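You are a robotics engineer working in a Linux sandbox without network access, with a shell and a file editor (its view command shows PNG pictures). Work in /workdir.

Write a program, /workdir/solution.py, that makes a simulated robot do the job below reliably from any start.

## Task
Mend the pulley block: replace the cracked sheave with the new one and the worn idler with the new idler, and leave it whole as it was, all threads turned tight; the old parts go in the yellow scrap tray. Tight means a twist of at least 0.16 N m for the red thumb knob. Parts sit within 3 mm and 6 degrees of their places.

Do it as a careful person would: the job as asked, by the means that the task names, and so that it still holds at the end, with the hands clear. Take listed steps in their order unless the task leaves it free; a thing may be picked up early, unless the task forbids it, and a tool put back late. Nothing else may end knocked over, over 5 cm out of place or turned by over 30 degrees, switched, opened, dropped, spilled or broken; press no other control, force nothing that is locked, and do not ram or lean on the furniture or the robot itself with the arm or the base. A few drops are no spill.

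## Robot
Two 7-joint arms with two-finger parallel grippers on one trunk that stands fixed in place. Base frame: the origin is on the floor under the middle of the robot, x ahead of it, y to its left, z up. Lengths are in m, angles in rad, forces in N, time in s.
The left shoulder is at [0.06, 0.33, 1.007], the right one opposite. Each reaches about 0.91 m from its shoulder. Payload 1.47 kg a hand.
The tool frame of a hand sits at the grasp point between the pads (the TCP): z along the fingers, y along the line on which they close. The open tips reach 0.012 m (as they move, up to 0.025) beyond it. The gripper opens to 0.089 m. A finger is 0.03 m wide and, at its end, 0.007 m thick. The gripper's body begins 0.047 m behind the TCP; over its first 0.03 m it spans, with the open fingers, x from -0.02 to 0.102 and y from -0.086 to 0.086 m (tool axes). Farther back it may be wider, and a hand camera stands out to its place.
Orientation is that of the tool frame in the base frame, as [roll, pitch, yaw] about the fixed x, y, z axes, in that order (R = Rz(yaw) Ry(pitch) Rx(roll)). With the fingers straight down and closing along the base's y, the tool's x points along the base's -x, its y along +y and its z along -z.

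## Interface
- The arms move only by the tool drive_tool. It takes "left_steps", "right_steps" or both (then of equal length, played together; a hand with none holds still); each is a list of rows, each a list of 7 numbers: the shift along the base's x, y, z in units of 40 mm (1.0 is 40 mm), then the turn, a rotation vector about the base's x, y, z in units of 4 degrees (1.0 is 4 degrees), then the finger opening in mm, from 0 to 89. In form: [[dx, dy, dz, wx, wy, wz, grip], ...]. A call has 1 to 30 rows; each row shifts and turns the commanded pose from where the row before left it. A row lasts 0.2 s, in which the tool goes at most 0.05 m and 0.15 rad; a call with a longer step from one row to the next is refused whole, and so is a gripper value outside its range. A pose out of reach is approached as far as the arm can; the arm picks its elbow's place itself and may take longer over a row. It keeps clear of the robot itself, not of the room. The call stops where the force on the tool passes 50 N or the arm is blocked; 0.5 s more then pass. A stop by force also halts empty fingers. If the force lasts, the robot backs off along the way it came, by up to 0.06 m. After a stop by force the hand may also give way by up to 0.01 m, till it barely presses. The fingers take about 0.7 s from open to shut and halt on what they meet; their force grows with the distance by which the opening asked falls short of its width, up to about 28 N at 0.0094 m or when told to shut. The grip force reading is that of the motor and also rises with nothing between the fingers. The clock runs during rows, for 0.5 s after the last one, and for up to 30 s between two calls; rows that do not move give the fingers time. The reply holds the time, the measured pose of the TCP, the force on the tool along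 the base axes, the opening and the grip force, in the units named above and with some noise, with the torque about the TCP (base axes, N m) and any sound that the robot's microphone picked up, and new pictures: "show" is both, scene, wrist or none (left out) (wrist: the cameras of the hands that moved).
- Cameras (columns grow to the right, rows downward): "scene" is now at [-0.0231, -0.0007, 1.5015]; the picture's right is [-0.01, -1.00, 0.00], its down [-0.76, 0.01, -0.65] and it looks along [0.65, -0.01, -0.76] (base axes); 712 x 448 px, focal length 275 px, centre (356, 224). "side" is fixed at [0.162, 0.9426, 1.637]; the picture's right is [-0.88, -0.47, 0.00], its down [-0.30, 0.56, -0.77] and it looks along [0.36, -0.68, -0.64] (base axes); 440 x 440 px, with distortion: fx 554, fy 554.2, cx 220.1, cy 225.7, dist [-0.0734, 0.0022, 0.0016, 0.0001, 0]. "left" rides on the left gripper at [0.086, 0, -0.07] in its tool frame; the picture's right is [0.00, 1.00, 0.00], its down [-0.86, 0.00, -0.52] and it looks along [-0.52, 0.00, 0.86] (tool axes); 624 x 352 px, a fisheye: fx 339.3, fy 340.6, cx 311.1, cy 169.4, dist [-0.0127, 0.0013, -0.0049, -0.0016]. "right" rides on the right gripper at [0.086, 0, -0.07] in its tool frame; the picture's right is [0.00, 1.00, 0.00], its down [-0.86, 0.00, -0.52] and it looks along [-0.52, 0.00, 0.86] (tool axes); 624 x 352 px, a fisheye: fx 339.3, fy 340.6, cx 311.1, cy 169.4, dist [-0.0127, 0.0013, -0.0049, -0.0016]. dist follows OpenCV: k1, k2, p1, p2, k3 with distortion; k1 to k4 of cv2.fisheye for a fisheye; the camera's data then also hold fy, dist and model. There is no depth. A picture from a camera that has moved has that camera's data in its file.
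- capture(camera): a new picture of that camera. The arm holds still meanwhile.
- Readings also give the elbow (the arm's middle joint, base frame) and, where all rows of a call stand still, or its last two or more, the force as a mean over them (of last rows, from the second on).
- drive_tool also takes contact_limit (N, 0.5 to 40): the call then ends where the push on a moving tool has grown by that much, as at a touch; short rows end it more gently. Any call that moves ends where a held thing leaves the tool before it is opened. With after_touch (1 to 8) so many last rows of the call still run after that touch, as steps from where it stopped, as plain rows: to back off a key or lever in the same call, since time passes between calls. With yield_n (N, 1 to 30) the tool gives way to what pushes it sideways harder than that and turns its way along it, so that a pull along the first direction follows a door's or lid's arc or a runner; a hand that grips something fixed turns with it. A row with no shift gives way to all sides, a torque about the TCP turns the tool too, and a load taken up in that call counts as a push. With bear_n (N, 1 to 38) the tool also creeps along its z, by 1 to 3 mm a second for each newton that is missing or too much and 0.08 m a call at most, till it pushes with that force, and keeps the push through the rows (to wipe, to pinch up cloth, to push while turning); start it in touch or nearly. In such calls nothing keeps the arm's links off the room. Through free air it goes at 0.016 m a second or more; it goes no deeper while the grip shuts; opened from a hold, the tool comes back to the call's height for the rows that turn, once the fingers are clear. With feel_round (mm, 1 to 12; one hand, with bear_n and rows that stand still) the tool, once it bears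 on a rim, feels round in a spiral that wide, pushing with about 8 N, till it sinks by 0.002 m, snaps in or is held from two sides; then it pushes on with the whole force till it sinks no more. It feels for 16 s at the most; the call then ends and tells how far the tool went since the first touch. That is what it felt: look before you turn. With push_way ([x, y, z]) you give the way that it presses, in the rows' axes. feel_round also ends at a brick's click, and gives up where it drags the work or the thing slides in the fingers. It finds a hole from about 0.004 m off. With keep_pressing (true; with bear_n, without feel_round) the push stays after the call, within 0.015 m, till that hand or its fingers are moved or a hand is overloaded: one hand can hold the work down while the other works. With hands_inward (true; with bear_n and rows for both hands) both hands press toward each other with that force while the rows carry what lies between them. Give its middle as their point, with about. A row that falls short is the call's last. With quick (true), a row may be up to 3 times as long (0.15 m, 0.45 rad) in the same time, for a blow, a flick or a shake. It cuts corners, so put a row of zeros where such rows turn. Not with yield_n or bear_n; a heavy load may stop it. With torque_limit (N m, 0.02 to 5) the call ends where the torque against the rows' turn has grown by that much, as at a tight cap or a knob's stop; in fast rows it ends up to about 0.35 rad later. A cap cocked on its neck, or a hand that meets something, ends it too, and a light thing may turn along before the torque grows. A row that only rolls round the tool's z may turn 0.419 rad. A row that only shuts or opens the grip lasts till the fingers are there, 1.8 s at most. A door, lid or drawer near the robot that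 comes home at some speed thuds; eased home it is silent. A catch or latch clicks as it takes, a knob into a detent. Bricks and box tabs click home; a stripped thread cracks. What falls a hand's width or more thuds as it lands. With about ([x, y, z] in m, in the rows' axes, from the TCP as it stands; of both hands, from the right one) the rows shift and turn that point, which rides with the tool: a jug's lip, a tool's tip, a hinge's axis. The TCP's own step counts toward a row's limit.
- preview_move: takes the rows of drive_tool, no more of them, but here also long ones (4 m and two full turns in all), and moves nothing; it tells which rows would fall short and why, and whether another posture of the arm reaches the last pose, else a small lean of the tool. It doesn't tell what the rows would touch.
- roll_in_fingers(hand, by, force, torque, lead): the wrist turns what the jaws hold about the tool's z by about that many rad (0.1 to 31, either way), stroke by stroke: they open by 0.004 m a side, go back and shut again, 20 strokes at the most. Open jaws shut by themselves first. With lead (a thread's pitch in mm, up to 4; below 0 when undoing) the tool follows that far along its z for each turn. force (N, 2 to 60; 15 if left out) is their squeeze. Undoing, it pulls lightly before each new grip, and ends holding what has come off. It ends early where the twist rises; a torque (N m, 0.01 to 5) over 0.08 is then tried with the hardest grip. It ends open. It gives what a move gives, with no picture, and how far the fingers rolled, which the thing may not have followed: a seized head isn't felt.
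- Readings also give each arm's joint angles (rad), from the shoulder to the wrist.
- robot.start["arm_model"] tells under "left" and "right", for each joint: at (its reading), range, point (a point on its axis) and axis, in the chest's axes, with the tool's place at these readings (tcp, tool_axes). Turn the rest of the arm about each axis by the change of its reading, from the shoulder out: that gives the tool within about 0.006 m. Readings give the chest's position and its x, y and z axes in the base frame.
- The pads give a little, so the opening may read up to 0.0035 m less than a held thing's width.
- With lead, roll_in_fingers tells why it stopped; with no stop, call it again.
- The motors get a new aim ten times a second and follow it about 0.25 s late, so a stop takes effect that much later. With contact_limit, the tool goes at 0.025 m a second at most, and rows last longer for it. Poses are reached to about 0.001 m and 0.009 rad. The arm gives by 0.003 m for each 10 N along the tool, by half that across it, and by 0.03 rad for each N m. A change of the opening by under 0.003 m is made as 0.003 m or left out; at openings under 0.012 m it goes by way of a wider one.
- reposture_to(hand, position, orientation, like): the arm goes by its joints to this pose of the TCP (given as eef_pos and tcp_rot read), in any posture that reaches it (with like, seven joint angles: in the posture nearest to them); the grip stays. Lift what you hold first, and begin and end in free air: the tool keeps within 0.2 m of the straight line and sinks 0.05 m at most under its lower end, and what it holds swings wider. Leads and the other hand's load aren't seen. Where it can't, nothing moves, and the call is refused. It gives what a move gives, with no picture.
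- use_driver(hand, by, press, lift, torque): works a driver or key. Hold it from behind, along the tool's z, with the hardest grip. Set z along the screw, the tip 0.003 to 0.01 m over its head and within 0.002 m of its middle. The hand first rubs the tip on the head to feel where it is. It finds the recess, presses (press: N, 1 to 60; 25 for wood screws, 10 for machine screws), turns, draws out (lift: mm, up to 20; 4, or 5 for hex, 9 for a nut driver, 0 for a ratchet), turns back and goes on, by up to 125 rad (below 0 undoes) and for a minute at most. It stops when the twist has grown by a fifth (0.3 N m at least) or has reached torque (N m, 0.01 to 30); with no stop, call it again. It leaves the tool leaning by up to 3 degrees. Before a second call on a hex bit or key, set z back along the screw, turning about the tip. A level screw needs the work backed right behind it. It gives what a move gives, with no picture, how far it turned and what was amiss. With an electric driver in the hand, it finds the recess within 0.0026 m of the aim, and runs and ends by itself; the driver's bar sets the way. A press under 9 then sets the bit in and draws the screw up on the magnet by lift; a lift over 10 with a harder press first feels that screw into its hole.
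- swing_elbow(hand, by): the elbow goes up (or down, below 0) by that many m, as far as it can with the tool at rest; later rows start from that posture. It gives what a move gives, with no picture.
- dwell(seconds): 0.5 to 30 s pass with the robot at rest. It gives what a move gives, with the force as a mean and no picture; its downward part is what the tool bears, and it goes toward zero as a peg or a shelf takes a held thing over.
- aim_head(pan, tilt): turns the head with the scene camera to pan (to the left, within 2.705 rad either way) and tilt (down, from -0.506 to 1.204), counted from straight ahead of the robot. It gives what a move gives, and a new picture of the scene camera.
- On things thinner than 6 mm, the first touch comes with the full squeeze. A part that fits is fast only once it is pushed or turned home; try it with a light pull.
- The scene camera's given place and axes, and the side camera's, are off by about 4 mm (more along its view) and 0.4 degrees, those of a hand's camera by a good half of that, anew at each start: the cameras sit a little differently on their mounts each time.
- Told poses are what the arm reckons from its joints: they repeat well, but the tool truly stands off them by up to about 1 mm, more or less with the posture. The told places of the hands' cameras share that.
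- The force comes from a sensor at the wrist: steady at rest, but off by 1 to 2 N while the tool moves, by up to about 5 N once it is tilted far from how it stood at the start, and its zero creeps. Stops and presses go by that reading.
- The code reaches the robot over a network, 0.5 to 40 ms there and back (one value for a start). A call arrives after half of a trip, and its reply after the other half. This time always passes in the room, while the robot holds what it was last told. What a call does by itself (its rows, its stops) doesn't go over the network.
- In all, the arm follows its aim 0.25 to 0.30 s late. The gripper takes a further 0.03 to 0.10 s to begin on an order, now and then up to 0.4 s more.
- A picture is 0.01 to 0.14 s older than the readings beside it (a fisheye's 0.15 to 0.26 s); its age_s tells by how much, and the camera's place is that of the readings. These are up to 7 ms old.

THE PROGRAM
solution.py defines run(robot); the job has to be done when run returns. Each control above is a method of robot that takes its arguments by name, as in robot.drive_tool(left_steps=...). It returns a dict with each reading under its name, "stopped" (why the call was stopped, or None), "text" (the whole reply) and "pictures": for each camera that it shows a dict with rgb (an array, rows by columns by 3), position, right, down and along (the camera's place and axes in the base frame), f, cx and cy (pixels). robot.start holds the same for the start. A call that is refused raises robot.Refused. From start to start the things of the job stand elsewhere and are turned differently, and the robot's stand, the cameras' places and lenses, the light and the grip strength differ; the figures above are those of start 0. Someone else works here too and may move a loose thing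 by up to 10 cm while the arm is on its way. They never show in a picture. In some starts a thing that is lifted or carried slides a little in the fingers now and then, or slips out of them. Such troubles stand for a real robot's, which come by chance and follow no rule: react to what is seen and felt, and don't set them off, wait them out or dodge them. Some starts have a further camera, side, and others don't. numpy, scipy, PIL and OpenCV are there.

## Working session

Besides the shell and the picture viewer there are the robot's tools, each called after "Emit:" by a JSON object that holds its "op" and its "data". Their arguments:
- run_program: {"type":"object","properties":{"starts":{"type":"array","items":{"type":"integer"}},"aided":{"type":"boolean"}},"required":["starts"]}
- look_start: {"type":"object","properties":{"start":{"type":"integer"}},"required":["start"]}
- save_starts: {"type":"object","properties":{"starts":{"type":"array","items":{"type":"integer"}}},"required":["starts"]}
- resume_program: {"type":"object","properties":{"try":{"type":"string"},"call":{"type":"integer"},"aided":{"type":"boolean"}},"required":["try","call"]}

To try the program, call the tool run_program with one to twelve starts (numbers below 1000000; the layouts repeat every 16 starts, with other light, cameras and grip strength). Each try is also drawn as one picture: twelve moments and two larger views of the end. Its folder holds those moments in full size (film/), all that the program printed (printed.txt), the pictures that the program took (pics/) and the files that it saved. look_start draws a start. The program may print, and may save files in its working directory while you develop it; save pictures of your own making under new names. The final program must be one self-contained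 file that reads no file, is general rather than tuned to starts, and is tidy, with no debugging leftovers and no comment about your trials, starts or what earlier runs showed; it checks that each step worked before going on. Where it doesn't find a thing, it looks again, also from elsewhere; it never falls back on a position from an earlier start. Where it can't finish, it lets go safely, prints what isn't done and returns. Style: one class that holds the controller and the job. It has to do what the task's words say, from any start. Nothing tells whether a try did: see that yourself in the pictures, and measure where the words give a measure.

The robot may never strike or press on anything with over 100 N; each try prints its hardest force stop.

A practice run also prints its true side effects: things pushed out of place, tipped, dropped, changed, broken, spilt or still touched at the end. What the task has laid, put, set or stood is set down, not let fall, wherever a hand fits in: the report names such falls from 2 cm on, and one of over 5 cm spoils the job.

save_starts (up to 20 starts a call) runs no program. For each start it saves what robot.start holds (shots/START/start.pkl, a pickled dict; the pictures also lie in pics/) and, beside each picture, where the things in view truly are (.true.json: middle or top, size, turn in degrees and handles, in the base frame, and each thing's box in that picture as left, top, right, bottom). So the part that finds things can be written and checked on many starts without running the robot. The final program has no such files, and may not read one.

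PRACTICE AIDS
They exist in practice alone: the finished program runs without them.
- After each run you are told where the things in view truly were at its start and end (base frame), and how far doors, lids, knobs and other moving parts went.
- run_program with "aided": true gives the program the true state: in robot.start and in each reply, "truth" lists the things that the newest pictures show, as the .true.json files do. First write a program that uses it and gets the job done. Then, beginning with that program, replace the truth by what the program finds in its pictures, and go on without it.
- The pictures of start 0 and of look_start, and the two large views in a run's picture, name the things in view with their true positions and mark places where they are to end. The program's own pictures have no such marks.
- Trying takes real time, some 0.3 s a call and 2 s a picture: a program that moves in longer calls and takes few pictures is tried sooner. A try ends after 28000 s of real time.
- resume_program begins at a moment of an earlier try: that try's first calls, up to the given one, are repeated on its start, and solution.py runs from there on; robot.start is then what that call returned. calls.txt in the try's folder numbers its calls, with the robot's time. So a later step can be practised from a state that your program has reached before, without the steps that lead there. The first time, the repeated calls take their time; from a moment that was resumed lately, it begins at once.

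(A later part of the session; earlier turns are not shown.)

```bash
cd /workdir && cat dev/p0_head.py dev/p1_arm.py dev/p2_vision.py
```

```text
"""Mend the pulley block: strip it, scrap the old wheels, fit the new ones and close it again.

Lengths are in m and angles in rad. A pose is [x, y, z of the underside, roll, pitch, yaw].
"""
from contextlib import suppress
from itertools import combinations, product
from types import SimpleNamespace

import cv2
import numpy as np
from scipy.optimize import least_squares
from scipy.spatial.transform import Rotation


class Unfinished(Exception):
    """A step could not be done."""


class Slipped(Exception):
    """The part has left the fingers."""


class PulleyMender:
    HANDS = ('left', 'right')
    # Half length along x, half length along y (equal for round things), height, colour.
    KINDS = {
        'board': (0.140, 0.350, 0.000, None),
        'plate': (0.055, 0.100, 0.014, None),
        'block': (0.055, 0.100, 0.014, None),
        'tray': (0.075, 0.075, 0.025, 'yellow'),
        'bar': (0.017, 0.082, 0.008, None),
        'knob': (0.017, 0.017, 0.021, 'red'),
        'spacer': (0.010, 0.010, 0.011, 'yellow'),
        'keeper': (0.011, 0.011, 0.040, None),
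        'pin': (0.008, 0.008, 0.074, None),
        'new sheave': (0.029, 0.029, 0.018, 'blue'),
        'new idler': (0.023, 0.023, 0.018, 'green'),
        'old sheave': (0.029, 0.029, 0.018, None),
        'old idler': (0.023, 0.023, 0.018, None),
    }
    # Middle and spread of the hue in degrees, and least saturation.
    COLOURS = {'red': (355, 20, 0.4), 'yellow': (44, 20, 0.5), 'green': (130, 40, 0.35), 'blue': (220, 22, 0.45),
               'tan': (35, 25, 0.25)}
    # The turn after which a thing that is not round looks the same again.
    PERIODS = {'plate': np.pi, 'bar': np.pi, 'tray': np.pi / 2, 'knob': 2 * np.pi / 5}
    # Heights over the board at which the parts sit in the whole block.
    SEATS = {'sheave': 0.025, 'idler': 0.025, 'spacer': 0.043, 'bar': 0.054, 'knob': 0.063}
    LEANS = (0.0, 0.1, 0.2, 0.3, 0.4)
    TRAY_FLOOR = 0.004
    BOARD_THICKNESS = 0.012
    PIN_OFFSET = 0.047
    PIN_TOP = 0.074
    KNOB_TOP = 0.084
    STROKE = 4 * 2 * np.pi / 5
    STROKE_LEAD = 0.001
    TIGHT = 0.25
    CAMERA_MOUNT = np.array([0.086, 0.0, -0.07])
    # How far a hand camera may be off: place, turn, focal length, centre, distortion.
    LENS_SLACK = np.array([0.003] * 3 + [0.006] * 3 + [0.012, 0.003, 0.003, 0.015])

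    def __init__(self, robot):
        self.robot = robot
        self.readings = dict(robot.start)
        self.lens = {hand: np.zeros(10) for hand in self.HANDS}
        self.jaws = {hand: 0.089 for hand in self.HANDS}
        self.shoulder, self.wrist_sign, self.middle_yaw = {}, {}, {}
        chest, axes = np.array(self.readings['chest position']), np.array(self.readings['chest axes'])
        for hand in self.HANDS:
            arm = robot.start['arm_model'][hand]
            self.shoulder[hand] = chest + np.array(arm['point'][0]) @ axes
            self.wrist_sign[hand] = np.sign(arm['axis'][6][2])
            self.middle_yaw[hand] = 3.0 * self.wrist_sign[hand]
        self.board = self.plate = self.tray = None
        self.parts = []
        self.held = self.busy = None

    # ------------------------------------------------------------------ readings

    def position(self, hand):
        return np.array(self.readings[hand + '_eef_pos'])

    def rotation(self, hand):
        return Rotation.from_euler('xyz', self.readings[hand + '_tcp_rot']).as_matrix()

    def width(self, hand):
        return self.readings[hand + '_grip_width']

    def force(self, hand):
        return np.array(self.readings[hand + '_force'])

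    def twist(self, hand):
        return self.readings[hand + '_ft_torque'][2]

    def side_push(self):
        """The level force on the held part."""
        return (self.force(self.held.hand) - self.held.free_force)[:2]

    def joints(self, hand):
        return self.readings[hand + '_joint angles']

    def free_yaw(self, hand):
        """The yaw at which the wrist would now be in the middle of its range."""
        closing = self.rotation(hand)[:, 1]
        middle = np.arctan2(-closing[0], closing[1]) - self.wrist_sign[hand] * self.joints(hand)[6]
        return self.middle_yaw[hand] + self.wrap(middle - self.middle_yaw[hand])

    def yaw(self, hand):
        """The hand's yaw, counted through the wrist's whole range."""
        return self.free_yaw(hand) + self.wrist_sign[hand] * self.joints(hand)[6]

    def lean(self, hand):
        return np.arcsin(self.rotation(hand)[2, 0])

    @staticmethod
    def wrap(angle, period=2 * np.pi):
        return (angle + period / 2) % period - period / 2

    @staticmethod
    def attitude(yaw, lean=0.0):
        """Tool axes with the fingers down, leaning towards the camera's side."""
        angles = np.stack(np.broadcast_arrays(lean, yaw), -1)
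        return Rotation.from_euler('yz', angles).as_matrix() * [-1, 1, -1]

    @staticmethod
    def finger_reach(opening):
        """How far the fingertips stand out beyond the TCP."""
        return np.interp(opening, [0, 0.010, 0.020, 0.034, 0.046, 0.058, 0.070, 0.089],
                         [0.0244, 0.0251, 0.0253, 0.0247, 0.0232, 0.0214, 0.0187, 0.0121])

    # ------------------------------------------------------------------ motion

    def drive(self, hand, steps, still=0, **limits):
        """Play steps of (shift, turn), then some still rows. Tells whether the arm was stopped."""
        grip = float(1000 * self.jaws[hand])
        rows = [[*map(float, np.r_[shift, np.degrees(turn)] / ([0.04] * 3 + [4] * 3)), grip] for shift, turn in steps]
        rows += [[0.0] * 6 + [grip]] * still
        for first in range(0, len(rows), 30):
            self.readings.update(self.robot.drive_tool(**{hand + '_steps': rows[first:first + 30]}, **limits))
            if self.held and self.held.hand == hand and self.width(hand) < self.held.width - 0.008:
                raise Slipped
            if self.readings['stopped']:
                return True
        return False

    def pace(self):
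        """The way to go in one row: less with a part in hand."""
        return 0.024 if self.held else 0.04

    def go(self, hand, place=None, yaw=None, lean=None, tolerance=0.003, still=1):
        """Move through free air until the measured pose is the one asked for."""
        place = self.position(hand) if place is None else np.array(place)
        yaw = self.yaw(hand) if yaw is None else yaw
        lean = round(self.lean(hand), 1) if lean is None else lean
        for _ in range(4):
            start = np.r_[self.position(hand), self.yaw(hand), self.lean(hand)]
            change = np.r_[place, yaw, lean] - start
            rolling = np.linalg.norm(change[:3]) < 0.01 and abs(lean) + abs(start[4]) < 0.03
            if rolling and abs(change[3]) > 0.5:
                self.roll(hand, change[3])
                continue
            count = int(np.ceil(max(np.linalg.norm(change[:3]) / self.pace(), np.hypot(*change[3:]) / 0.13, 0.01)))
            shares = np.arange(1, count + 1) / count
            if count > 1:
                shares = np.r_[shares[:-1], 1 - 0.35 / count, 1]
            path = start + np.r_[0, shares][:, None] * change
            turns = self.attitude(path[:, 3], path[:, 4])
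            turns[0] = self.rotation(hand)
            turns = Rotation.from_matrix(turns[1:] @ turns[:-1].transpose(0, 2, 1)).as_rotvec()
            self.drive(hand, zip(np.diff(path[:, :3], axis=0), turns), still)
            miss = np.linalg.norm(self.position(hand) - place)
            if max(miss, 0.1 * abs(self.yaw(hand) - yaw), 0.1 * abs(self.lean(hand) - lean)) < tolerance:
                return
        if miss > 0.004:
            raise Unfinished(f'the {hand} hand cannot get to {np.round(place, 3)}')

    def centre(self, hand, place, tolerance=0.0005):
        """Take up what is left of the level distance to a place, without turning the hand."""
        for _ in range(5):
            miss = place[:2] - self.position(hand)[:2]
            if np.linalg.norm(miss) < tolerance or (self.held and self.side_push() @ miss < -2 * np.linalg.norm(miss)):
                return
            self.shift(hand, [*miss, 0])

    def roll(self, hand, angle, pivot=None, rise=0.0, step=0.41, still=0, **limits):
        """Turn the upright hand about a vertical axis, the TCP's own unless a pivot is given."""
        count = int(np.ceil(abs(angle) / step))
        arm = np.zeros(2) if pivot is None else self.position(hand)[:2] - pivot[:2]
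        circle = np.diff(complex(*arm) * np.exp(1j * np.linspace(0, angle, count + 1)))
        steps = [([z.real, z.imag, rise / count], [0, 0, angle / count]) for z in circle]
        return self.drive(hand, steps, still, **limits)

    def shift(self, hand, by, step=0.03, still=0, **limits):
        """Shift the hand from where it was last sent."""
        count = int(np.ceil(max(np.linalg.norm(by) / step, 0.01)))
        return self.drive(hand, [(np.array(by) / count, np.zeros(3))] * count, still, **limits)

    def lower(self, hand, depth, limit=3.0, step=0.002):
        """Go down by at most depth; tells whether the hand touched something."""
        return self.shift(hand, [0, 0, -depth], step, contact_limit=limit)

    def set_jaws(self, hand, opening):
        self.jaws[hand] = min(opening, 0.089)
        self.drive(hand, [], still=1)

    def travel_height(self):
        """Height of the TCP at which the fingers and their load clear the block."""
        return self.plate[2] + 0.128

    def rise(self, hand, height):
        if self.position(hand)[2] < height - 0.003:
            self.go(hand, [*self.position(hand)[:2], height], still=0)

    def travel(self, hand, place, yaw, lean=0.0, above=0.0):
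        """Bring a hand over a place, going clear of everything, with the other arm out of the way."""
        self.rest(self.HANDS[hand == self.HANDS[0]])
        self.rise(hand, self.travel_height())
        if not self.held and (hand != self.busy or abs(self.joints(hand)[0]) > 2.0):
            self.unfold(hand, yaw)
        turn = yaw - self.yaw(hand)
        spare = abs(turn) - 0.13 * np.linalg.norm(place[:2] - self.position(hand)[:2]) / self.pace()
        if spare > 0.5 and abs(self.lean(hand)) < 0.03:
            self.roll(hand, np.sign(turn) * spare)
        place = [*place[:2], self.travel_height() + above]
        try:
            self.go(hand, place, yaw, lean, still=2)
        except Unfinished:
            self.unfold(hand, yaw)
            self.go(hand, place, yaw, lean, still=2)

    def unfold(self, hand, yaw):
        """Bring the upper arm forward: tipped back, its first joint cannot turn far enough across the bench."""
        shoulder = self.shoulder[hand]
        ready = shoulder + [0.45, -0.23 * np.sign(shoulder[1]), 0.01]
        if self.held:
            self.go(hand, ready * [1, 2, 1], tolerance=0.02)
        else:
            self.rest(hand)
        wrist = np.clip(self.wrist_sign[hand] * (yaw - self.middle_yaw[hand]), -2.2, 2.2)
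        tool = Rotation.from_matrix(self.attitude(self.middle_yaw[hand] + self.wrist_sign[hand] * wrist))
        self.readings.update(self.robot.reposture_to(
            hand=hand, position=ready.tolist(), orientation=tool.as_euler('xyz').tolist(),
            like=[1.1, 0.3, -0.7, 1.6, 0.2, 1.3, float(wrist)]))
        self.busy = hand

    def rest(self, hand):
        """Draw an arm back to its own side."""
        if hand == self.busy:
            self.busy = None
        shoulder = self.shoulder[hand]
        place = shoulder + [0.23, 0.13 * np.sign(shoulder[1]), 0.04]
        if np.linalg.norm(self.position(hand) - place) > 0.03:
            if self.plate is not None:
                self.rise(hand, self.travel_height())
            self.go(hand, place, lean=0.0, tolerance=0.02, still=0)

    def reach_left(self, hand, places, tools):
        """How much farther the arm could stretch at these poses of the TCP."""
        fingers = tools[..., 2]
        arm = self.shoulder[hand] - (places - 0.247 * fingers)
        along = (arm * fingers).sum(-1)
        across = np.sqrt(np.maximum((arm * arm).sum(-1) - along ** 2, 0))
        return 0.64 - np.hypot(along, across - 0.076)

    # ------------------------------------------------------------------ cameras

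    def make_view(self, picture, hand=None):
        """A picture with its camera and its colour gradients."""
        rgb = picture['rgb'].astype(np.float32)
        u, _, vt = np.linalg.svd([picture['right'], picture['down'], picture['along']])
        view = SimpleNamespace(
            hand=hand, rgb=rgb, place=np.array(picture['position']), axes=u @ vt,
            focal=np.array([picture['f'], picture.get('fy', picture['f'])]),
            centre=np.array([picture['cx'], picture['cy']]), dist=picture.get('dist'))
        if hand:
            view.tcp, view.tool = self.position(hand), self.rotation(hand)
            view.opening = self.width(hand)
            view.place = view.tcp + view.tool @ self.CAMERA_MOUNT
        level = rgb * (200 / max(np.percentile(rgb, 90), 1))
        view.slopes = []
        for blur in (0.6, 1.5):
            smooth = cv2.GaussianBlur(level, (0, 0), blur)
            view.slopes.append([cv2.Scharr(smooth, -1, i, 1 - i) / 32 for i in (1, 0)])
        return view

    def project(self, view, points, lens=None):
        """Pixels of points of the base frame."""
        q = (points - view.place) @ view.axes.T
        if not view.hand:
            return q[..., :2] / np.maximum(q[..., 2:], 1e-3) * view.focal + view.centre
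        lens = self.lens[view.hand] if lens is None else lens
        q = (q - lens[:3]) @ Rotation.from_rotvec(lens[3:6]).as_matrix()
        across = np.maximum(np.hypot(q[..., 0], q[..., 1]), 1e-9)
        angle = np.minimum(np.arctan2(across, q[..., 2]), 1.4)
        k1, k2, k3, k4 = view.dist[:4]
        radius = angle * np.polyval([k4, k3, k2, k1 + lens[9], 1], angle * angle)
        scale = (radius / across)[..., None] * view.focal * (1 + lens[6])
        return q[..., :2] * scale + view.centre + 1000 * lens[7:9]

    def in_sight(self, view, points, pixels):
        """Which points are inside the picture and not behind a finger."""
        rows, columns = view.rgb.shape[:2]
        seen = ((pixels > 3) & (pixels < (columns - 4, rows - 4))).all(-1)
        if view.hand:
            ray = (points - view.tcp) @ view.tool - self.CAMERA_MOUNT
            tip = self.finger_reach(view.opening) + 0.003
            for face in (0.017, 0.0, -0.017):
                share = (face - self.CAMERA_MOUNT[0]) / np.minimum(ray[..., 0], -1e-6)
                side = np.abs(share * ray[..., 1]) - view.opening / 2
                above_tip = tip - self.CAMERA_MOUNT[2] - share * ray[..., 2]
                seen &= ~((share < 1) & (above_tip > 0) & (side > -0.002) & (side < 0.011 + 0.5 * above_tip))
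        return seen

    @staticmethod
    def sample(image, pixels):
        return cv2.remap(image, pixels.astype(np.float32), None, cv2.INTER_CUBIC,
                         borderMode=cv2.BORDER_REPLICATE)

    # ------------------------------------------------------------------ outlines

    def outline(self, kind):
        """Edge points of a thing: x, y, normal x, normal y, top z, foot z, and 1 if darker inside."""
        def ring(radius, top, foot=None, dark=0, y=0.0, count=24):
            turn = np.arange(count) * 2 * np.pi / count
            return [[radius * c, y + radius * s, c, s, top, top if foot is None else foot, dark]
                    for c, s in zip(np.cos(turn), np.sin(turn))]

        def frame(top, foot, dark, pitch, inset=0.0):
            return [row for sign in (1, -1) for row in (
                [[sign * (a - inset), y, sign, 0, top, foot, dark] for y in np.arange(0.007 - b, b - 0.005, pitch)]
                + [[x, sign * (b - inset), 0, sign, top, foot, dark] for x in np.arange(0.007 - a, a - 0.005, pitch)])]

        a, b, height, _ = self.KINDS[kind]
        if kind == 'board':
            rows = frame(height, 0.0, -1, 0.02)
        elif kind in ('plate', 'block'):
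            rows = frame(height - 0.0006, 0.0035, 1, 0.004, inset=0.00035)
            if kind == 'block':
                for side in (1, -1):
                    rows += ring(0.0044, self.KNOB_TOP - 0.0006, dark=1, y=side * self.PIN_OFFSET)
        elif kind == 'tray':
            rows = frame(height, height, 0, 0.008)
        elif kind == 'bar':
            rows = frame(height, height, 0, 0.008)
            rows += ring(0.0048, height, y=self.PIN_OFFSET) + ring(0.0048, height, y=-self.PIN_OFFSET)
        elif kind == 'knob':
            turn = np.arange(40) * 2 * np.pi / 40
            rim = (0.0158 + 0.0014 * np.cos(5 * turn)) * np.exp(1j * turn)
            normal = -1j * (np.roll(rim, -1) - np.roll(rim, 1))
            rows = [[p.real, p.imag, n.real, n.imag, height - 0.001, 0.010, 0] for p, n in zip(rim, normal / abs(normal))]
            rows += ring(0.0044, height - 0.0006, dark=1)
        elif kind == 'spacer':
            rows = ring(a, height - 0.0005, 0.0005, count=36) + ring(0.0058, height)
        else:
            rows = ring(a, height - 0.001, 0.001, count=48) + ring(0.013, height, count=36)
        return np.array(rows)

    def edges(self, view, kind, poses, lens=None):
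        """For each pose: the outline's own points, their pixels, their outward normals, and which show."""
        rows = self.outline(kind)
        turn = Rotation.from_euler('xyz', poses[:, 3:]).as_matrix()
        eye = (view.place - poses[:, :3])[:, None] @ turn
        facing = ((eye[..., :2] - rows[:, :2]) * rows[:, 2:4]).sum(-1) > 0
        from_below = eye[..., 2] < 0
        heights = np.where(facing ^ from_below, rows[:, 5], rows[:, 4])
        heights[from_below & (rows[:, 4] == rows[:, 5])] = 0
        local = np.dstack([np.broadcast_to(rows[:, :2], (*facing.shape, 2)), heights])
        back = turn.transpose(0, 2, 1)
        points = local @ back + poses[:, None, :3]
        pixels = self.project(view, points, lens)
        along = self.project(view, points + 1e-4 * np.c_[-rows[:, 3], rows[:, 2]] @ back[:, :2], lens) - pixels
        normals = np.stack([-along[..., 1], along[..., 0]], -1) * np.where(from_below, -1, 1)[..., None]
        normals /= np.maximum(np.linalg.norm(normals, axis=-1, keepdims=True), 1e-12)
        return local, pixels, normals, self.in_sight(view, points, pixels), rows[:, 6]

    def slopes(self, view, pixels, normals, dark, coarse):
        """Squared colour change across the outline (0 if it runs the wrong way) and in all."""
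        gx, gy = (self.sample(image, pixels) for image in view.slopes[coarse])
        across = gx * normals[..., :1] + gy * normals[..., 1:]
        return (across ** 2).sum(-1) * (across.sum(-1) * dark >= 0), (gx ** 2 + gy ** 2).sum(-1)

    def agreement(self, view, kind, poses):
        """How well the picture's edges follow the outline at each pose, 1 at best."""
        scores = []
        for batch in np.array_split(poses, 1 + len(poses) // 2000):
            _, pixels, normals, seen, dark = self.edges(view, kind, batch)
            across, total = self.slopes(view, pixels, normals, dark, coarse=True)
            score = np.maximum(4 * across - 3 * total, 0) / (total + 20)
            scores.append((score * seen).sum(1) / np.maximum(seen.sum(1), 0.55 * seen.shape[1]))
        return np.concatenate(scores)

    def scan(self, views, kind, pose, span, step, turns=(0.0,), rises=(0.0,), tilts=(0.0,)):
        """The best pose on a grid round the given one; rises follow the first view's ray, tilts keep the top in place."""
        shifts = np.arange(-span, span + step / 2, step)
        changes = np.array(list(product(shifts, shifts, rises, tilts, tilts, turns)))
        poses = pose + changes
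        up = np.array([0, 0, self.KINDS[kind][2]])
        sight = pose[:3] + up - views[0].place
        poses[:, :2] += changes[:, 2:3] * sight[:2] / sight[2]
        poses[:, :3] += Rotation.from_euler('xyz', pose[3:]).apply(up) - Rotation.from_euler('xyz', poses[:, 3:]).apply(up)
        return poses[np.argmax(sum(self.agreement(view, kind, poses) for view in views))]

    def adjust(self, views, kind, pose, slack, reaches=(3.0, 1.5), calibrate=False):
        """Draw a pose (and, if asked, the camera) onto the edges; slack is how far each value may stray."""
        hand = views[0].hand
        lens = self.lens.get(hand, np.zeros(10))
        state = np.r_[pose, lens]
        prior = np.r_[pose, np.zeros(10)]
        slack = np.r_[slack, self.LENS_SLACK * calibrate]
        free = slack > 0
        for reach in reaches:
            matches = [self.nearest_edges(view, kind, state[:6], state[6:], reach) for view in views]

            def misfit(values):
                state[free] = values
                turn = Rotation.from_euler('xyz', state[3:6]).as_matrix()
                gaps = np.concatenate([
                    ((self.project(view, local @ turn.T + state[:3], state[6:]) - pixels) * normals).sum(1)
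                    for view, (local, pixels, normals) in zip(views, matches)])
                softened = np.sign(gaps) * np.sqrt(np.log1p((gaps * 4 / reach) ** 2))
                return np.r_[softened, (state - prior)[free] / slack[free]]

            state[free] = least_squares(misfit, state[free], x_scale=slack[free], max_nfev=25).x
        if calibrate:
            self.lens[hand] = state[6:]
        return state[:6]

    def nearest_edges(self, view, kind, pose, lens, reach):
        """The outline's points that have an edge within reach pixels, with the pixels of those edges."""
        local, pixels, normals, seen, dark = self.edges(view, kind, pose[None], lens)
        local, pixels, normals, seen = local[0], pixels[0], normals[0], seen[0]
        offsets = np.arange(-reach - 0.5, reach + 0.6, 0.25)
        line = pixels[:, None] + offsets[:, None] * normals[:, None]
        across, total = self.slopes(view, line, normals[:, None], dark[:, None], coarse=False)
        across = cv2.GaussianBlur(across, (0, 1), 1.0)
        best = across.argmax(1)
        index = np.arange(len(best))
        peak = across[index, best]
        keep = seen & (best > 0) & (best < len(offsets) - 1) & (peak > 16) & (peak > 0.7 * total[index, best])
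        before, after = (across[index, np.clip(best + i, 0, len(offsets) - 1)] for i in (-1, 1))
        shift = offsets[best] + 0.125 * (after - before) / np.maximum(2 * peak - before - after, 1e-6)
        return local[keep], (pixels + shift[:, None] * normals)[keep], normals[keep]
```

```bash
cd /workdir && cat dev/p3_find.py dev/p4_plan.py
```

```text
    # ------------------------------------------------------------------ finding things

    def colour_mask(self, rgb, colour):
        middle, spread, least = self.COLOURS[colour]
        hue, saturation, value = cv2.split(cv2.cvtColor(np.clip(rgb, 0, 255), cv2.COLOR_RGB2HSV))
        return (abs(self.wrap(hue - middle, 360)) < spread) & (saturation > least) & (value > 20)

    def candidates(self, view, kind, centre, radius, count=5, fallen=False):
        """Likely poses within a radius at the height of centre, by edges and colour in a top view."""
        a, b, height, colour = self.KINDS[kind]
        colour = colour or (fallen and 'tan')
        cell = 0.001 if view.hand else 0.0025
        half = int(1.5 * np.hypot(a, b) / cell)
        steps = cell * np.arange(-int(radius / cell) - half, int(radius / cell) + half + 1)
        x, y = np.meshgrid(steps, steps, indexing='ij')
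        points = centre[:3] + np.dstack([x, y, np.full_like(x, height)])
        pixels = self.project(view, points)
        seen = self.in_sight(view, points, pixels)
        flat = self.sample(view.rgb, pixels)
        smooth = cv2.GaussianBlur(flat * (200 / max(np.percentile(view.rgb, 90), 1)), (0, 0), 0.8)
        slope = np.gradient(smooth, axis=0) + 1j * np.gradient(smooth, axis=1)
        field = seen * (slope ** 2).sum(-1) / ((abs(slope) ** 2).sum(-1) + 60)
        rows = self.outline(kind)
        best, best_turn = np.zeros(x.shape), np.zeros(x.shape)
        if (view.hand and not fallen) or not colour:
            for turn in np.arange(0, self.PERIODS.get(kind, 1e-6), 0.002 / b):
                rim, normal = ((rows[:, i] + 1j * rows[:, i + 1]) * np.exp(1j * turn) for i in (0, 2))
                stencil = np.zeros((2 * half + 1,) * 2, complex)
                np.add.at(stencil, tuple(np.round(part / cell).astype(int) + half for part in (rim.real, rim.imag)),
                          normal ** 2 / len(rows))
                score = cv2.filter2D(field.real, -1, stencil.real) + cv2.filter2D(field.imag, -1, stencil.imag)
                best_turn[score > best] = turn
                best = np.maximum(best, score)
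        if colour:
            distance = cell * np.hypot(*np.mgrid[-half:half + 1, -half:half + 1]) / a
            inside, outside = distance < 1, (distance > 1.5) & (distance < 2.1)
            mask = (self.colour_mask(flat, colour) & seen).astype(float)
            contrast = cv2.filter2D(mask, -1, inside / inside.sum() - outside / outside.sum())
            best = np.where(contrast > 0.08, best + 0.5 * contrast, 0)
        best[np.hypot(x, y) > radius] = 0
        found = []
        while len(found) < count and best.max() > 0.06:
            at = np.unravel_index(best.argmax(), best.shape)
            found.append(np.r_[centre[:3] + [x[at], y[at], 0], 0, 0, best_turn[at]])
            best[np.hypot(x - x[at], y - y[at]) < 1.5 * a] = 0
        return found

    def pinpoint(self, view, kind, guess, span=0.003, swing=0.0):
        """The exact pose of a thing at the height and tilt of a guess, and how well it agrees with the picture."""
        turning = kind in self.PERIODS
        step = 0.0012 / self.KINDS[kind][1]
        turns = step * np.arange(-int(swing / step), int(swing / step) + 1) if turning else (0.0,)
        pose = self.scan([view], kind, guess, span, 0.001, turns)
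        pose = self.adjust([view], kind, pose, [0.003, 0.003, 0, 0, 0, 0.1 * turning])
        return pose, self.agreement(view, kind, pose[None])[0]

    def free_fit(self, views, kind, pose):
        """The pose of a thing that may lie higher, lower or tilted, and how well it agrees with the pictures."""
        a, b = self.KINDS[kind][:2]
        pose = self.scan(views, kind, pose, 0.003, 0.001, rises=np.arange(-0.016, 0.078, 0.002))
        tilts = np.arange(-4, 5) * 0.0035 / max(b, 0.024)
        pose = self.scan(views, kind, pose, 0.003, 0.0015, rises=np.arange(-2, 3) * 0.004, tilts=tilts)
        pose = self.adjust(views, kind, pose, [0.005, 0.005, 0.005, 0.003 / a, 0.003 / b, 0.1 * (kind in self.PERIODS)])
        return pose, np.mean([self.agreement(view, kind, pose[None])[0] for view in views])

    def toppled_fit(self, views, kind, place):
        """The pose of a thing that has fallen over near a place, and how well it agrees with the pictures."""
        spins = np.arange(0, self.PERIODS.get(kind, 0.1), 0.21)
        lies = np.array([[spin, tilt, way, height] for (tilt, height), spin, way in
                         product(self.lies(kind), spins, np.arange(24) * np.pi / 12) if tilt < 3 or way == 0])
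        turns = Rotation.from_euler('zxz', lies[:, :3])
        feet = place[:3] + np.outer(lies[:, 3], [0, 0, 1]) - turns.apply([0, 0, self.KINDS[kind][2] / 2])
        span = 0.008 if kind == 'knob' else 0.7 * self.KINDS[kind][0]
        shifts = np.array(list(product(*[np.arange(-span, span + 0.001, 0.002)] * 2, *[[0]] * 4)))
        poses = (np.c_[feet, turns.as_euler('xyz')][:, None] + shifts).reshape(-1, 6)
        pose = poses[np.argmax(sum(self.agreement(view, kind, poses) for view in views))]
        pose = self.adjust(views, kind, pose, [0.003, 0.003, 0.001, 0.1, 0.1, 0.1])
        return pose, np.mean([self.agreement(view, kind, pose[None])[0] for view in views])

    def top_of(self, kind, pose, points=((0, 0),)):
        """Points of a thing's upper face in the base frame."""
        local = np.c_[points, np.full(len(points), self.KINDS[kind][2])]
        return pose[:3] + Rotation.from_euler('xyz', pose[3:]).apply(local)

    def has_its_colour(self, view, kind, pose):
        """Whether the picture has the right colour there; an old wheel must not have that of a new one."""
        a, _, _, colour = self.KINDS[kind]
        turn = np.arange(24) * np.pi / 12
        points = self.top_of(kind, pose, 0.78 * a * np.c_[np.cos(turn), np.sin(turn)])
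        rgb = self.sample(view.rgb, self.project(view, points)[None])
        if colour:
            return self.colour_mask(rgb, colour).mean() > 0.25
        return (self.colour_mask(rgb, 'blue') | self.colour_mask(rgb, 'green')).mean() < 0.5

    def find_block(self, view):
        """The plate's pose from a pair of red knobs, whose known spacing also gives their height."""
        middle = np.mean(list(self.shoulder.values()), axis=0)
        spots = self.candidates(view, 'knob', middle + [0.5, 0, -0.18], 0.55, count=14)
        best, best_score = None, 0.25
        for one, other in combinations(spots, 2):
            line = (one - other)[:2]
            scale = 2 * self.PIN_OFFSET / np.linalg.norm(line)
            if not 0.7 < scale < 1.4:
                continue
            ray = (one + other)[:3] / 2 + [0, 0, self.KINDS['knob'][2]] - view.place
            yaw = self.wrap(np.arctan2(-line[0], line[1]), np.pi)
            poses = np.array([
                [*(view.place + scale * depth * ray + [dx, dy, 0.005 - self.KNOB_TOP]), 0, 0, yaw + turn]
                for depth, dx, dy, turn in product(np.arange(0.92, 1.09, 0.02), (-0.005, 0, 0.005),
                                                   (-0.003, 0, 0.003), np.arange(-0.08, 0.09, 0.04))])
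            scores = self.agreement(view, 'plate', poses)
            if scores.max() > best_score:
                best, best_score = poses[scores.argmax()], scores.max()
        return best if best is None else self.adjust([view], 'plate', best, [0.02, 0.02, 0.03, 0, 0, 0.1])

    def find_board(self, view, plate):
        """The pose of the board under the plate."""
        pose = self.scan([view], 'board', plate, 0.08, 0.008, (-0.06, -0.03, 0, 0.03, 0.06), (-0.02, 0, 0.02))
        return self.adjust([view], 'board', pose, [0.03, 0.03, 0.03, 0, 0, 0.1], (5.0, 3.0, 1.5))

    # ------------------------------------------------------------------ planning

    def on_plate(self, side, height):
        """The pose of something on the pin at that side (0: the middle), that high over the board."""
        yaw = self.plate[5]
        along = side * self.PIN_OFFSET * np.array([-np.sin(yaw), np.cos(yaw)])
        return np.r_[self.plate[:2] + along, self.plate[2] + height, 0, 0, yaw]

    def seat(self, part):
        return self.on_plate(part.side, self.SEATS[part.kind.split()[-1]])

    def in_tray(self, spot):
        """The pose of something on the tray's floor at x + iy of the tray's axes."""
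        offset = spot * np.exp(1j * self.tray.pose[5])
        return self.tray.pose + [offset.real, offset.imag, self.TRAY_FLOOR, 0, 0, 0]

    @staticmethod
    def tilt(part):
        """Which way and by what angle a part leans, as x + iy."""
        x, y, z = Rotation.from_euler('xyz', part.pose[3:]).apply([0, 0, 1])
        return np.arctan2(np.hypot(x, y), z) * np.exp(1j * np.arctan2(y, x))

    def lies(self, kind):
        """Tilt and height of the middle for each way in which a part can lie when it has fallen over."""
        if kind == 'knob':
            return (0.86, 0.0135), (np.pi / 2, 0.0145), (np.pi, 0.0105)
        return () if kind in self.PERIODS else ((np.pi / 2, self.KINDS[kind][0]),)

    def toppled(self, part):
        return bool(self.lies(part.kind)) and abs(self.tilt(part)) > 0.6

    def extra_height(self, part):
        """How much higher a part stands for being tilted."""
        return self.KINDS[part.kind][0] * min(abs(self.tilt(part)), 1)

    def pose_of(self, part):
        """The level pose at which a part is to be gripped or avoided."""
        if part.where == 'pin':
            return np.r_[self.seat(part)[:5], self.plate[5] if part.kind == 'bar' else part.pose[5]]
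        if part.where == 'tray':
            return self.in_tray(part.spot)
        if part.where == 'hand':
            hand = self.held.hand
            return np.r_[self.position(hand) + self.rotation(hand) @ self.held.offset, 0, 0,
                         self.yaw(hand) + self.held.turn]
        middle = (part.pose[:3] + self.top_of(part.kind, part.pose)[0]) / 2
        foot = middle[2] - self.KINDS[part.kind][2] / 2
        if self.tilt(part):
            foot = max(foot - 0.005 * self.toppled(part), self.plate[2])
        return np.r_[middle[:2], foot, 0, 0, part.pose[5]]

    @staticmethod
    def own_axes(pose, points):
        """Points as x + iy in the axes of a pose."""
        return (points[..., 0] - pose[0] + 1j * (points[..., 1] - pose[1])) * np.exp(-1j * pose[5])

    def gap(self, kind, pose, points):
        """Level distance of points from a thing, below 0 inside it."""
        a, b = self.KINDS[kind][:2]
        local = self.own_axes(pose, points)
        if a == b and kind != 'tray':
            return abs(local) - a
        x, y = abs(local.real) - a, abs(local.imag) - b
        return np.hypot(np.maximum(x, 0), np.maximum(y, 0)) + np.minimum(np.maximum(x, y), 0)

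    def obstacles(self, but):
        """Kind and pose of all that stands about, but for one part."""
        things = [('plate', self.plate), ('keeper', self.on_plate(0, self.KINDS['plate'][2]))]
        for side in (1, -1):
            things += [('pin', self.on_plate(side, 0)), ('spacer', self.on_plate(side, self.KINDS['plate'][2]))]
        return things + [(part.kind, self.pose_of(part)) for part in self.parts if part is not but]

    def opening_for(self, part, slack=0.013):
        return 2 * self.KINDS[part.kind][0] + slack

    def grip_offset(self, part, lean):
        """Where the middle of the part's underside lies in the tool's axes when it is gripped."""
        tip = np.array([-0.02 * lean, 0, self.finger_reach(2 * self.KINDS[part.kind][0])])
        up = np.array([np.sin(lean), 0, -np.cos(lean)])
        clear = 0.0035 if part.kind == 'knob' else 0.002
        return tip - up * (clear + (0.015 + tip[0]) * np.sin(lean))

    def hand_points(self, opening):
        """Points on the fingers and on the gripper's body, in the tool's axes."""
        tip = self.finger_reach(opening - 0.006)
        fingers = [[x, side * (opening / 2 + share * (0.007 + 0.25 * up)), tip - up] for x, side, share, up in
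                   product(np.linspace(-0.015, 0.015, 4), (1, -1), (0, 1), (0, 0.008, 0.016, 0.027, 0.045))]
        wide = 0.064 + opening / 4
        body = [[x, y, -0.043] for x, y in product(np.linspace(-0.02, 0.102, 9), np.linspace(-wide, wide, 11))]
        back = [[-0.042, y, z] for y, z in product(np.linspace(-0.04, 0.04, 5), np.linspace(-0.2, -0.08, 7))]
        return np.array(fingers + body + back)

    def hand_costs(self, hand, places, tools, opening, but=None):
        """How awkward each pose of the TCP is for reach and clearance; infinite if it cannot be taken."""
        above = np.c_[places[:, :2], np.full(len(places), self.travel_height())]
        reach = np.minimum(self.reach_left(hand, places, tools), self.reach_left(hand, above, tools))
        costs = np.where(reach > 0, 15 * np.maximum(0.03 - reach, 0), np.inf)
        points = places[:, None] + self.hand_points(opening) @ tools.transpose(0, 2, 1)
        for kind, other in self.obstacles(but) + [('board', np.r_[self.board[:2], self.plate[2], self.board[3:]])]:
            gaps = self.gap(kind, other, points)
            if kind == 'tray':
                gaps = abs(gaps + 0.002) - 0.002
            gaps = np.where(points[..., 2] < other[2] + self.KINDS[kind][2] + 0.0005, gaps, 1).min(1)
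            costs += np.where(gaps > 0.0005, 100 * np.maximum(0.012 - gaps, 0), np.inf)
        return costs

    def stance_costs(self, hand, part, pose, yaws, lean, opening):
        """For each yaw, how awkward it is to hold the part at that pose. A hand that leans far must point outwards."""
        tools = self.attitude(yaws, lean)
        places = pose[:3] - tools @ self.grip_offset(part, lean)
        outwards = np.angle(complex(*(pose[:2] - self.shoulder[hand][:2])))
        return (self.hand_costs(hand, places, tools, opening, but=part)
                + 40 * (lean > 0.5) * (1 + np.cos(yaws - outwards)) + 0.04 * abs(yaws - self.yaw(hand)))

    def yaws_for(self, hand, part=None, pose=None):
        """The yaws within the wrist's range at which the jaws fit the part."""
        step, first = np.radians(10), 0.0
        if part and part.kind in self.PERIODS and not self.toppled(part):
            step, first = np.pi if part.kind == 'bar' else np.pi / 5, pose[5] + np.pi / 2
        turns = np.arange(-2 * np.pi, 2 * np.pi, step) + self.wrap(first - self.middle_yaw[hand], step)
        return self.middle_yaw[hand] + turns[abs(turns) < 2.65]

    def tray_spots(self, part):
        """The places round the tray's middle that are free for an old wheel."""
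        radius = self.KINDS[part.kind][0]
        spots = [self.in_tray(spot) for spot in 0.031 * np.exp(0.25j * np.pi * np.arange(8))]
        spots += [self.in_tray(spot) for spot in (0.07 - radius) * (1 + 1j) * 1j ** np.arange(4)]
        return [spot for spot in spots if all(self.gap(other.kind, self.pose_of(other), spot) > radius + 0.004
                                              for other in self.parts if other.where == 'tray')]

    def best_delivery(self, hand, part, lean, turn, goal, shunned=()):
        """Cost, pose and yaw of the best way to the goal; turn is the part's yaw less the hand's."""
        if goal == 'board':
            spots = self.parking_spots(hand, part, lean, shunned)
        else:
            spots = [(0.0, pose) for pose in (self.tray_spots(part) if goal == 'tray' else [self.seat(part)])]
        best = (np.inf, None, None)
        for cost, pose in spots:
            if cost >= best[0]:
                break
            yaws = self.yaws_for(hand)
            if part.kind == 'bar':
                yaws = self.middle_yaw[hand] + self.wrap(np.array([pose[5] - turn]) - self.middle_yaw[hand])
            costs = cost + self.stance_costs(hand, part, pose, yaws, lean, self.opening_for(part))
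            costs[abs(yaws - self.middle_yaw[hand]) > 2.7] = np.inf
            if goal == 'pin':
                costs += 0.15 * (1 + part.side * np.sin(yaws - pose[5]))
            if costs.min() < best[0]:
                best = (costs.min(), pose, yaws[costs.argmin()])
        return best

    def plan_pick(self, part, goal):
        """Hand, lean, yaw and opening for taking a part, and whether it can go straight to its goal; None if hemmed in."""
        pose, tilt = self.pose_of(part), self.tilt(part)
        openings = [self.opening_for(part, slack) for slack in (0.023, 0.013, 0.006)[not tilt:]]
        options = []
        for hand, lean, opening in product(self.HANDS, self.LEANS, openings):
            yaws = self.yaws_for(hand, part, pose)
            costs = self.stance_costs(hand, part, pose, yaws, lean, opening) + 2 * openings.index(opening)
            costs += 4 * lean + 0.2 * (hand != self.busy) + np.linalg.norm(pose[:2] - self.shoulder[hand][:2])
            askew = np.sin(abs(tilt)) * np.exp(1j * (np.angle(tilt) - yaws))
            costs += 10 * abs(askew.imag) + 10 * self.toppled(part) * np.maximum(askew.real, 0)
            options.append(SimpleNamespace(cost=costs.min(), hand=hand, lean=lean, yaw=yaws[costs.argmin()], opening=opening))
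        best = None
        for plan in sorted(options, key=lambda option: option.cost):
            if plan.cost >= (best.cost if best else np.inf):
                break
            grip = (plan.hand, part, plan.lean, pose[5] - plan.yaw)
            askew = self.toppled(part) or (goal == 'pin' and (tilt or (plan.lean and part.kind == 'knob')))
            onward = np.inf if askew or goal == 'board' else self.best_delivery(*grip, goal)[0]
            plan.direct = np.isfinite(onward)
            plan.cost += onward if plan.direct else 5 * (goal != 'board') + self.best_delivery(*grip, 'board')[0]
            if plan.cost < (best.cost if best else np.inf):
                best = plan
        return best

    def plan_shove(self, part):
        """How to push a part into the open; a bar goes lengthwise, and what could roll goes along its axis."""
        pose, options = self.pose_of(part), []
        a, b = self.KINDS[part.kind][:2]
        first = np.angle(self.tilt(part)) if self.toppled(part) else pose[5] + np.pi / 2
        angles = first + np.arange(0, 6.2, np.pi if a < b or self.toppled(part) else np.pi / 8)
        for angle, length in product(angles, (0.03, 0.06, 0.12, 0.18)):
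            way = np.array([np.cos(angle), np.sin(angle), 0])
            end = pose[:3] + length * way
            gaps, margin = self.room(part, complex(*pose[:2]) + np.exp(1j * angle) * np.linspace(0.01, length, 12), pose[5])
            free = np.array([self.gap(*thing, end) for thing in self.obstacles(but=part)]) - a
            reach = self.reach_left(self.nearest_hand(end), np.r_[end[:2], self.travel_height()], self.attitude(0.0))
            cost = 10 * length + 400 * (np.maximum(0.025 - free, 0).sum() - np.minimum([gaps.min(), margin[-1], reach], 0).sum())
            for hand, lean in product(self.HANDS, self.LEANS[::2]):
                yaws = self.yaws_for(hand)
                tools = self.attitude(yaws, lean)
                starts = pose[:3] - (b + 0.021) * way - self.finger_reach(0) * tools[..., 2] + [0, 0, 0.003 + 0.015 * lean]
                shift = (length + 0.011) * way
                costs = (cost + 4 * lean + np.cos(yaws - angle) ** 2 + self.hand_costs(hand, starts, tools, 0.0)
                         + self.hand_costs(hand, starts + shift, tools, 0.0, but=part))
                best = costs.argmin()
                options.append(SimpleNamespace(cost=costs[best], hand=hand, lean=lean, yaw=yaws[best], start=starts[best], shift=shift))
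        plan = min(options, key=lambda option: option.cost)
        if part.where == 'pin' or not np.isfinite(plan.cost):
            raise Unfinished(f'no hand can get at the {part.kind}')
        return plan

    def room(self, part, middles, yaw, shunned=()):
        """With a part's middle at each x + iy: its gaps to all other things, and to the board's edge."""
        a, b = self.KINDS[part.kind][:2]
        spine = middles[:, None] + 1j * np.exp(1j * yaw) * np.linspace(a - b, b - a, 1 if a == b else 9)
        spine = np.dstack([spine.real, spine.imag])
        gaps = [self.gap(kind, pose, spine).min(1) - a for kind, pose in [*self.obstacles(but=part), *shunned]]
        return np.array(gaps), (-self.gap('board', self.board, spine)).min(1) - a

    def parking_spots(self, hand, part, lean, shunned):
        """Roomy places on the board within reach, near where the part is to go, with their costs and the best first."""
        grid = np.array([x + 1j * y for x, y in product(np.arange(-0.13, 0.11, 0.005), np.arange(-0.33, 0.34, 0.01))])
        grid = grid * np.exp(1j * self.board[5]) + complex(*self.board[:2])
        places = np.c_[grid.real, grid.imag, np.full(len(grid), self.travel_height())]
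        home = self.tray.pose if part.kind.startswith('old') else self.seat(part)
        own, next_hand = (self.reach_left(arm, places, self.attitude(0.0)) for arm in (hand, self.nearest_hand(home)))
        spots = []
        for turn in (0, np.pi / 2, -np.pi / 2, np.pi) if part.kind == 'bar' else (0,):
            yaw = self.board[5] + turn
            gaps, margin = self.room(part, grid, yaw, shunned)
            costs = (4 * np.linalg.norm(places[:, :2] - home[:2], axis=1) + 0.1 * abs(turn)
                     + 30 * np.maximum(0.04 - gaps, 0).sum(0) + 5 * (gaps.min(0) < 0.012)
                     + 30 * np.maximum(0.035 - margin, 0) + 5 * (margin < 0.006)
                     + 60 * np.maximum(0.005 - next_hand, 0) + 3 * (next_hand < 0.005) + 2 * (own < 0.008))
            usable = (gaps.min(0) > 0.005) & (margin > -0.003) & (own > 0.008 - 0.15 * lean * (lean < 0.5))
            spots += [(cost, np.r_[place[:2], self.plate[2], 0, 0, yaw]) for cost, place in zip(costs[usable], places[usable])]
        return sorted(spots, key=lambda spot: spot[0])[:400]

    def nearest_hand(self, pose):
        return min(self.HANDS, key=lambda hand: np.linalg.norm(pose[:2] - self.shoulder[hand][:2]))

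    def within_reach(self, hand, place, height):
        """The nearest place that the upright hand can be over at that height."""
        place = np.r_[place[:2], height]
        while self.reach_left(hand, place, self.attitude(0.0)) < 0.008:
            place[:2] += 0.005 * (self.shoulder[hand] - place)[:2]
        return place
```

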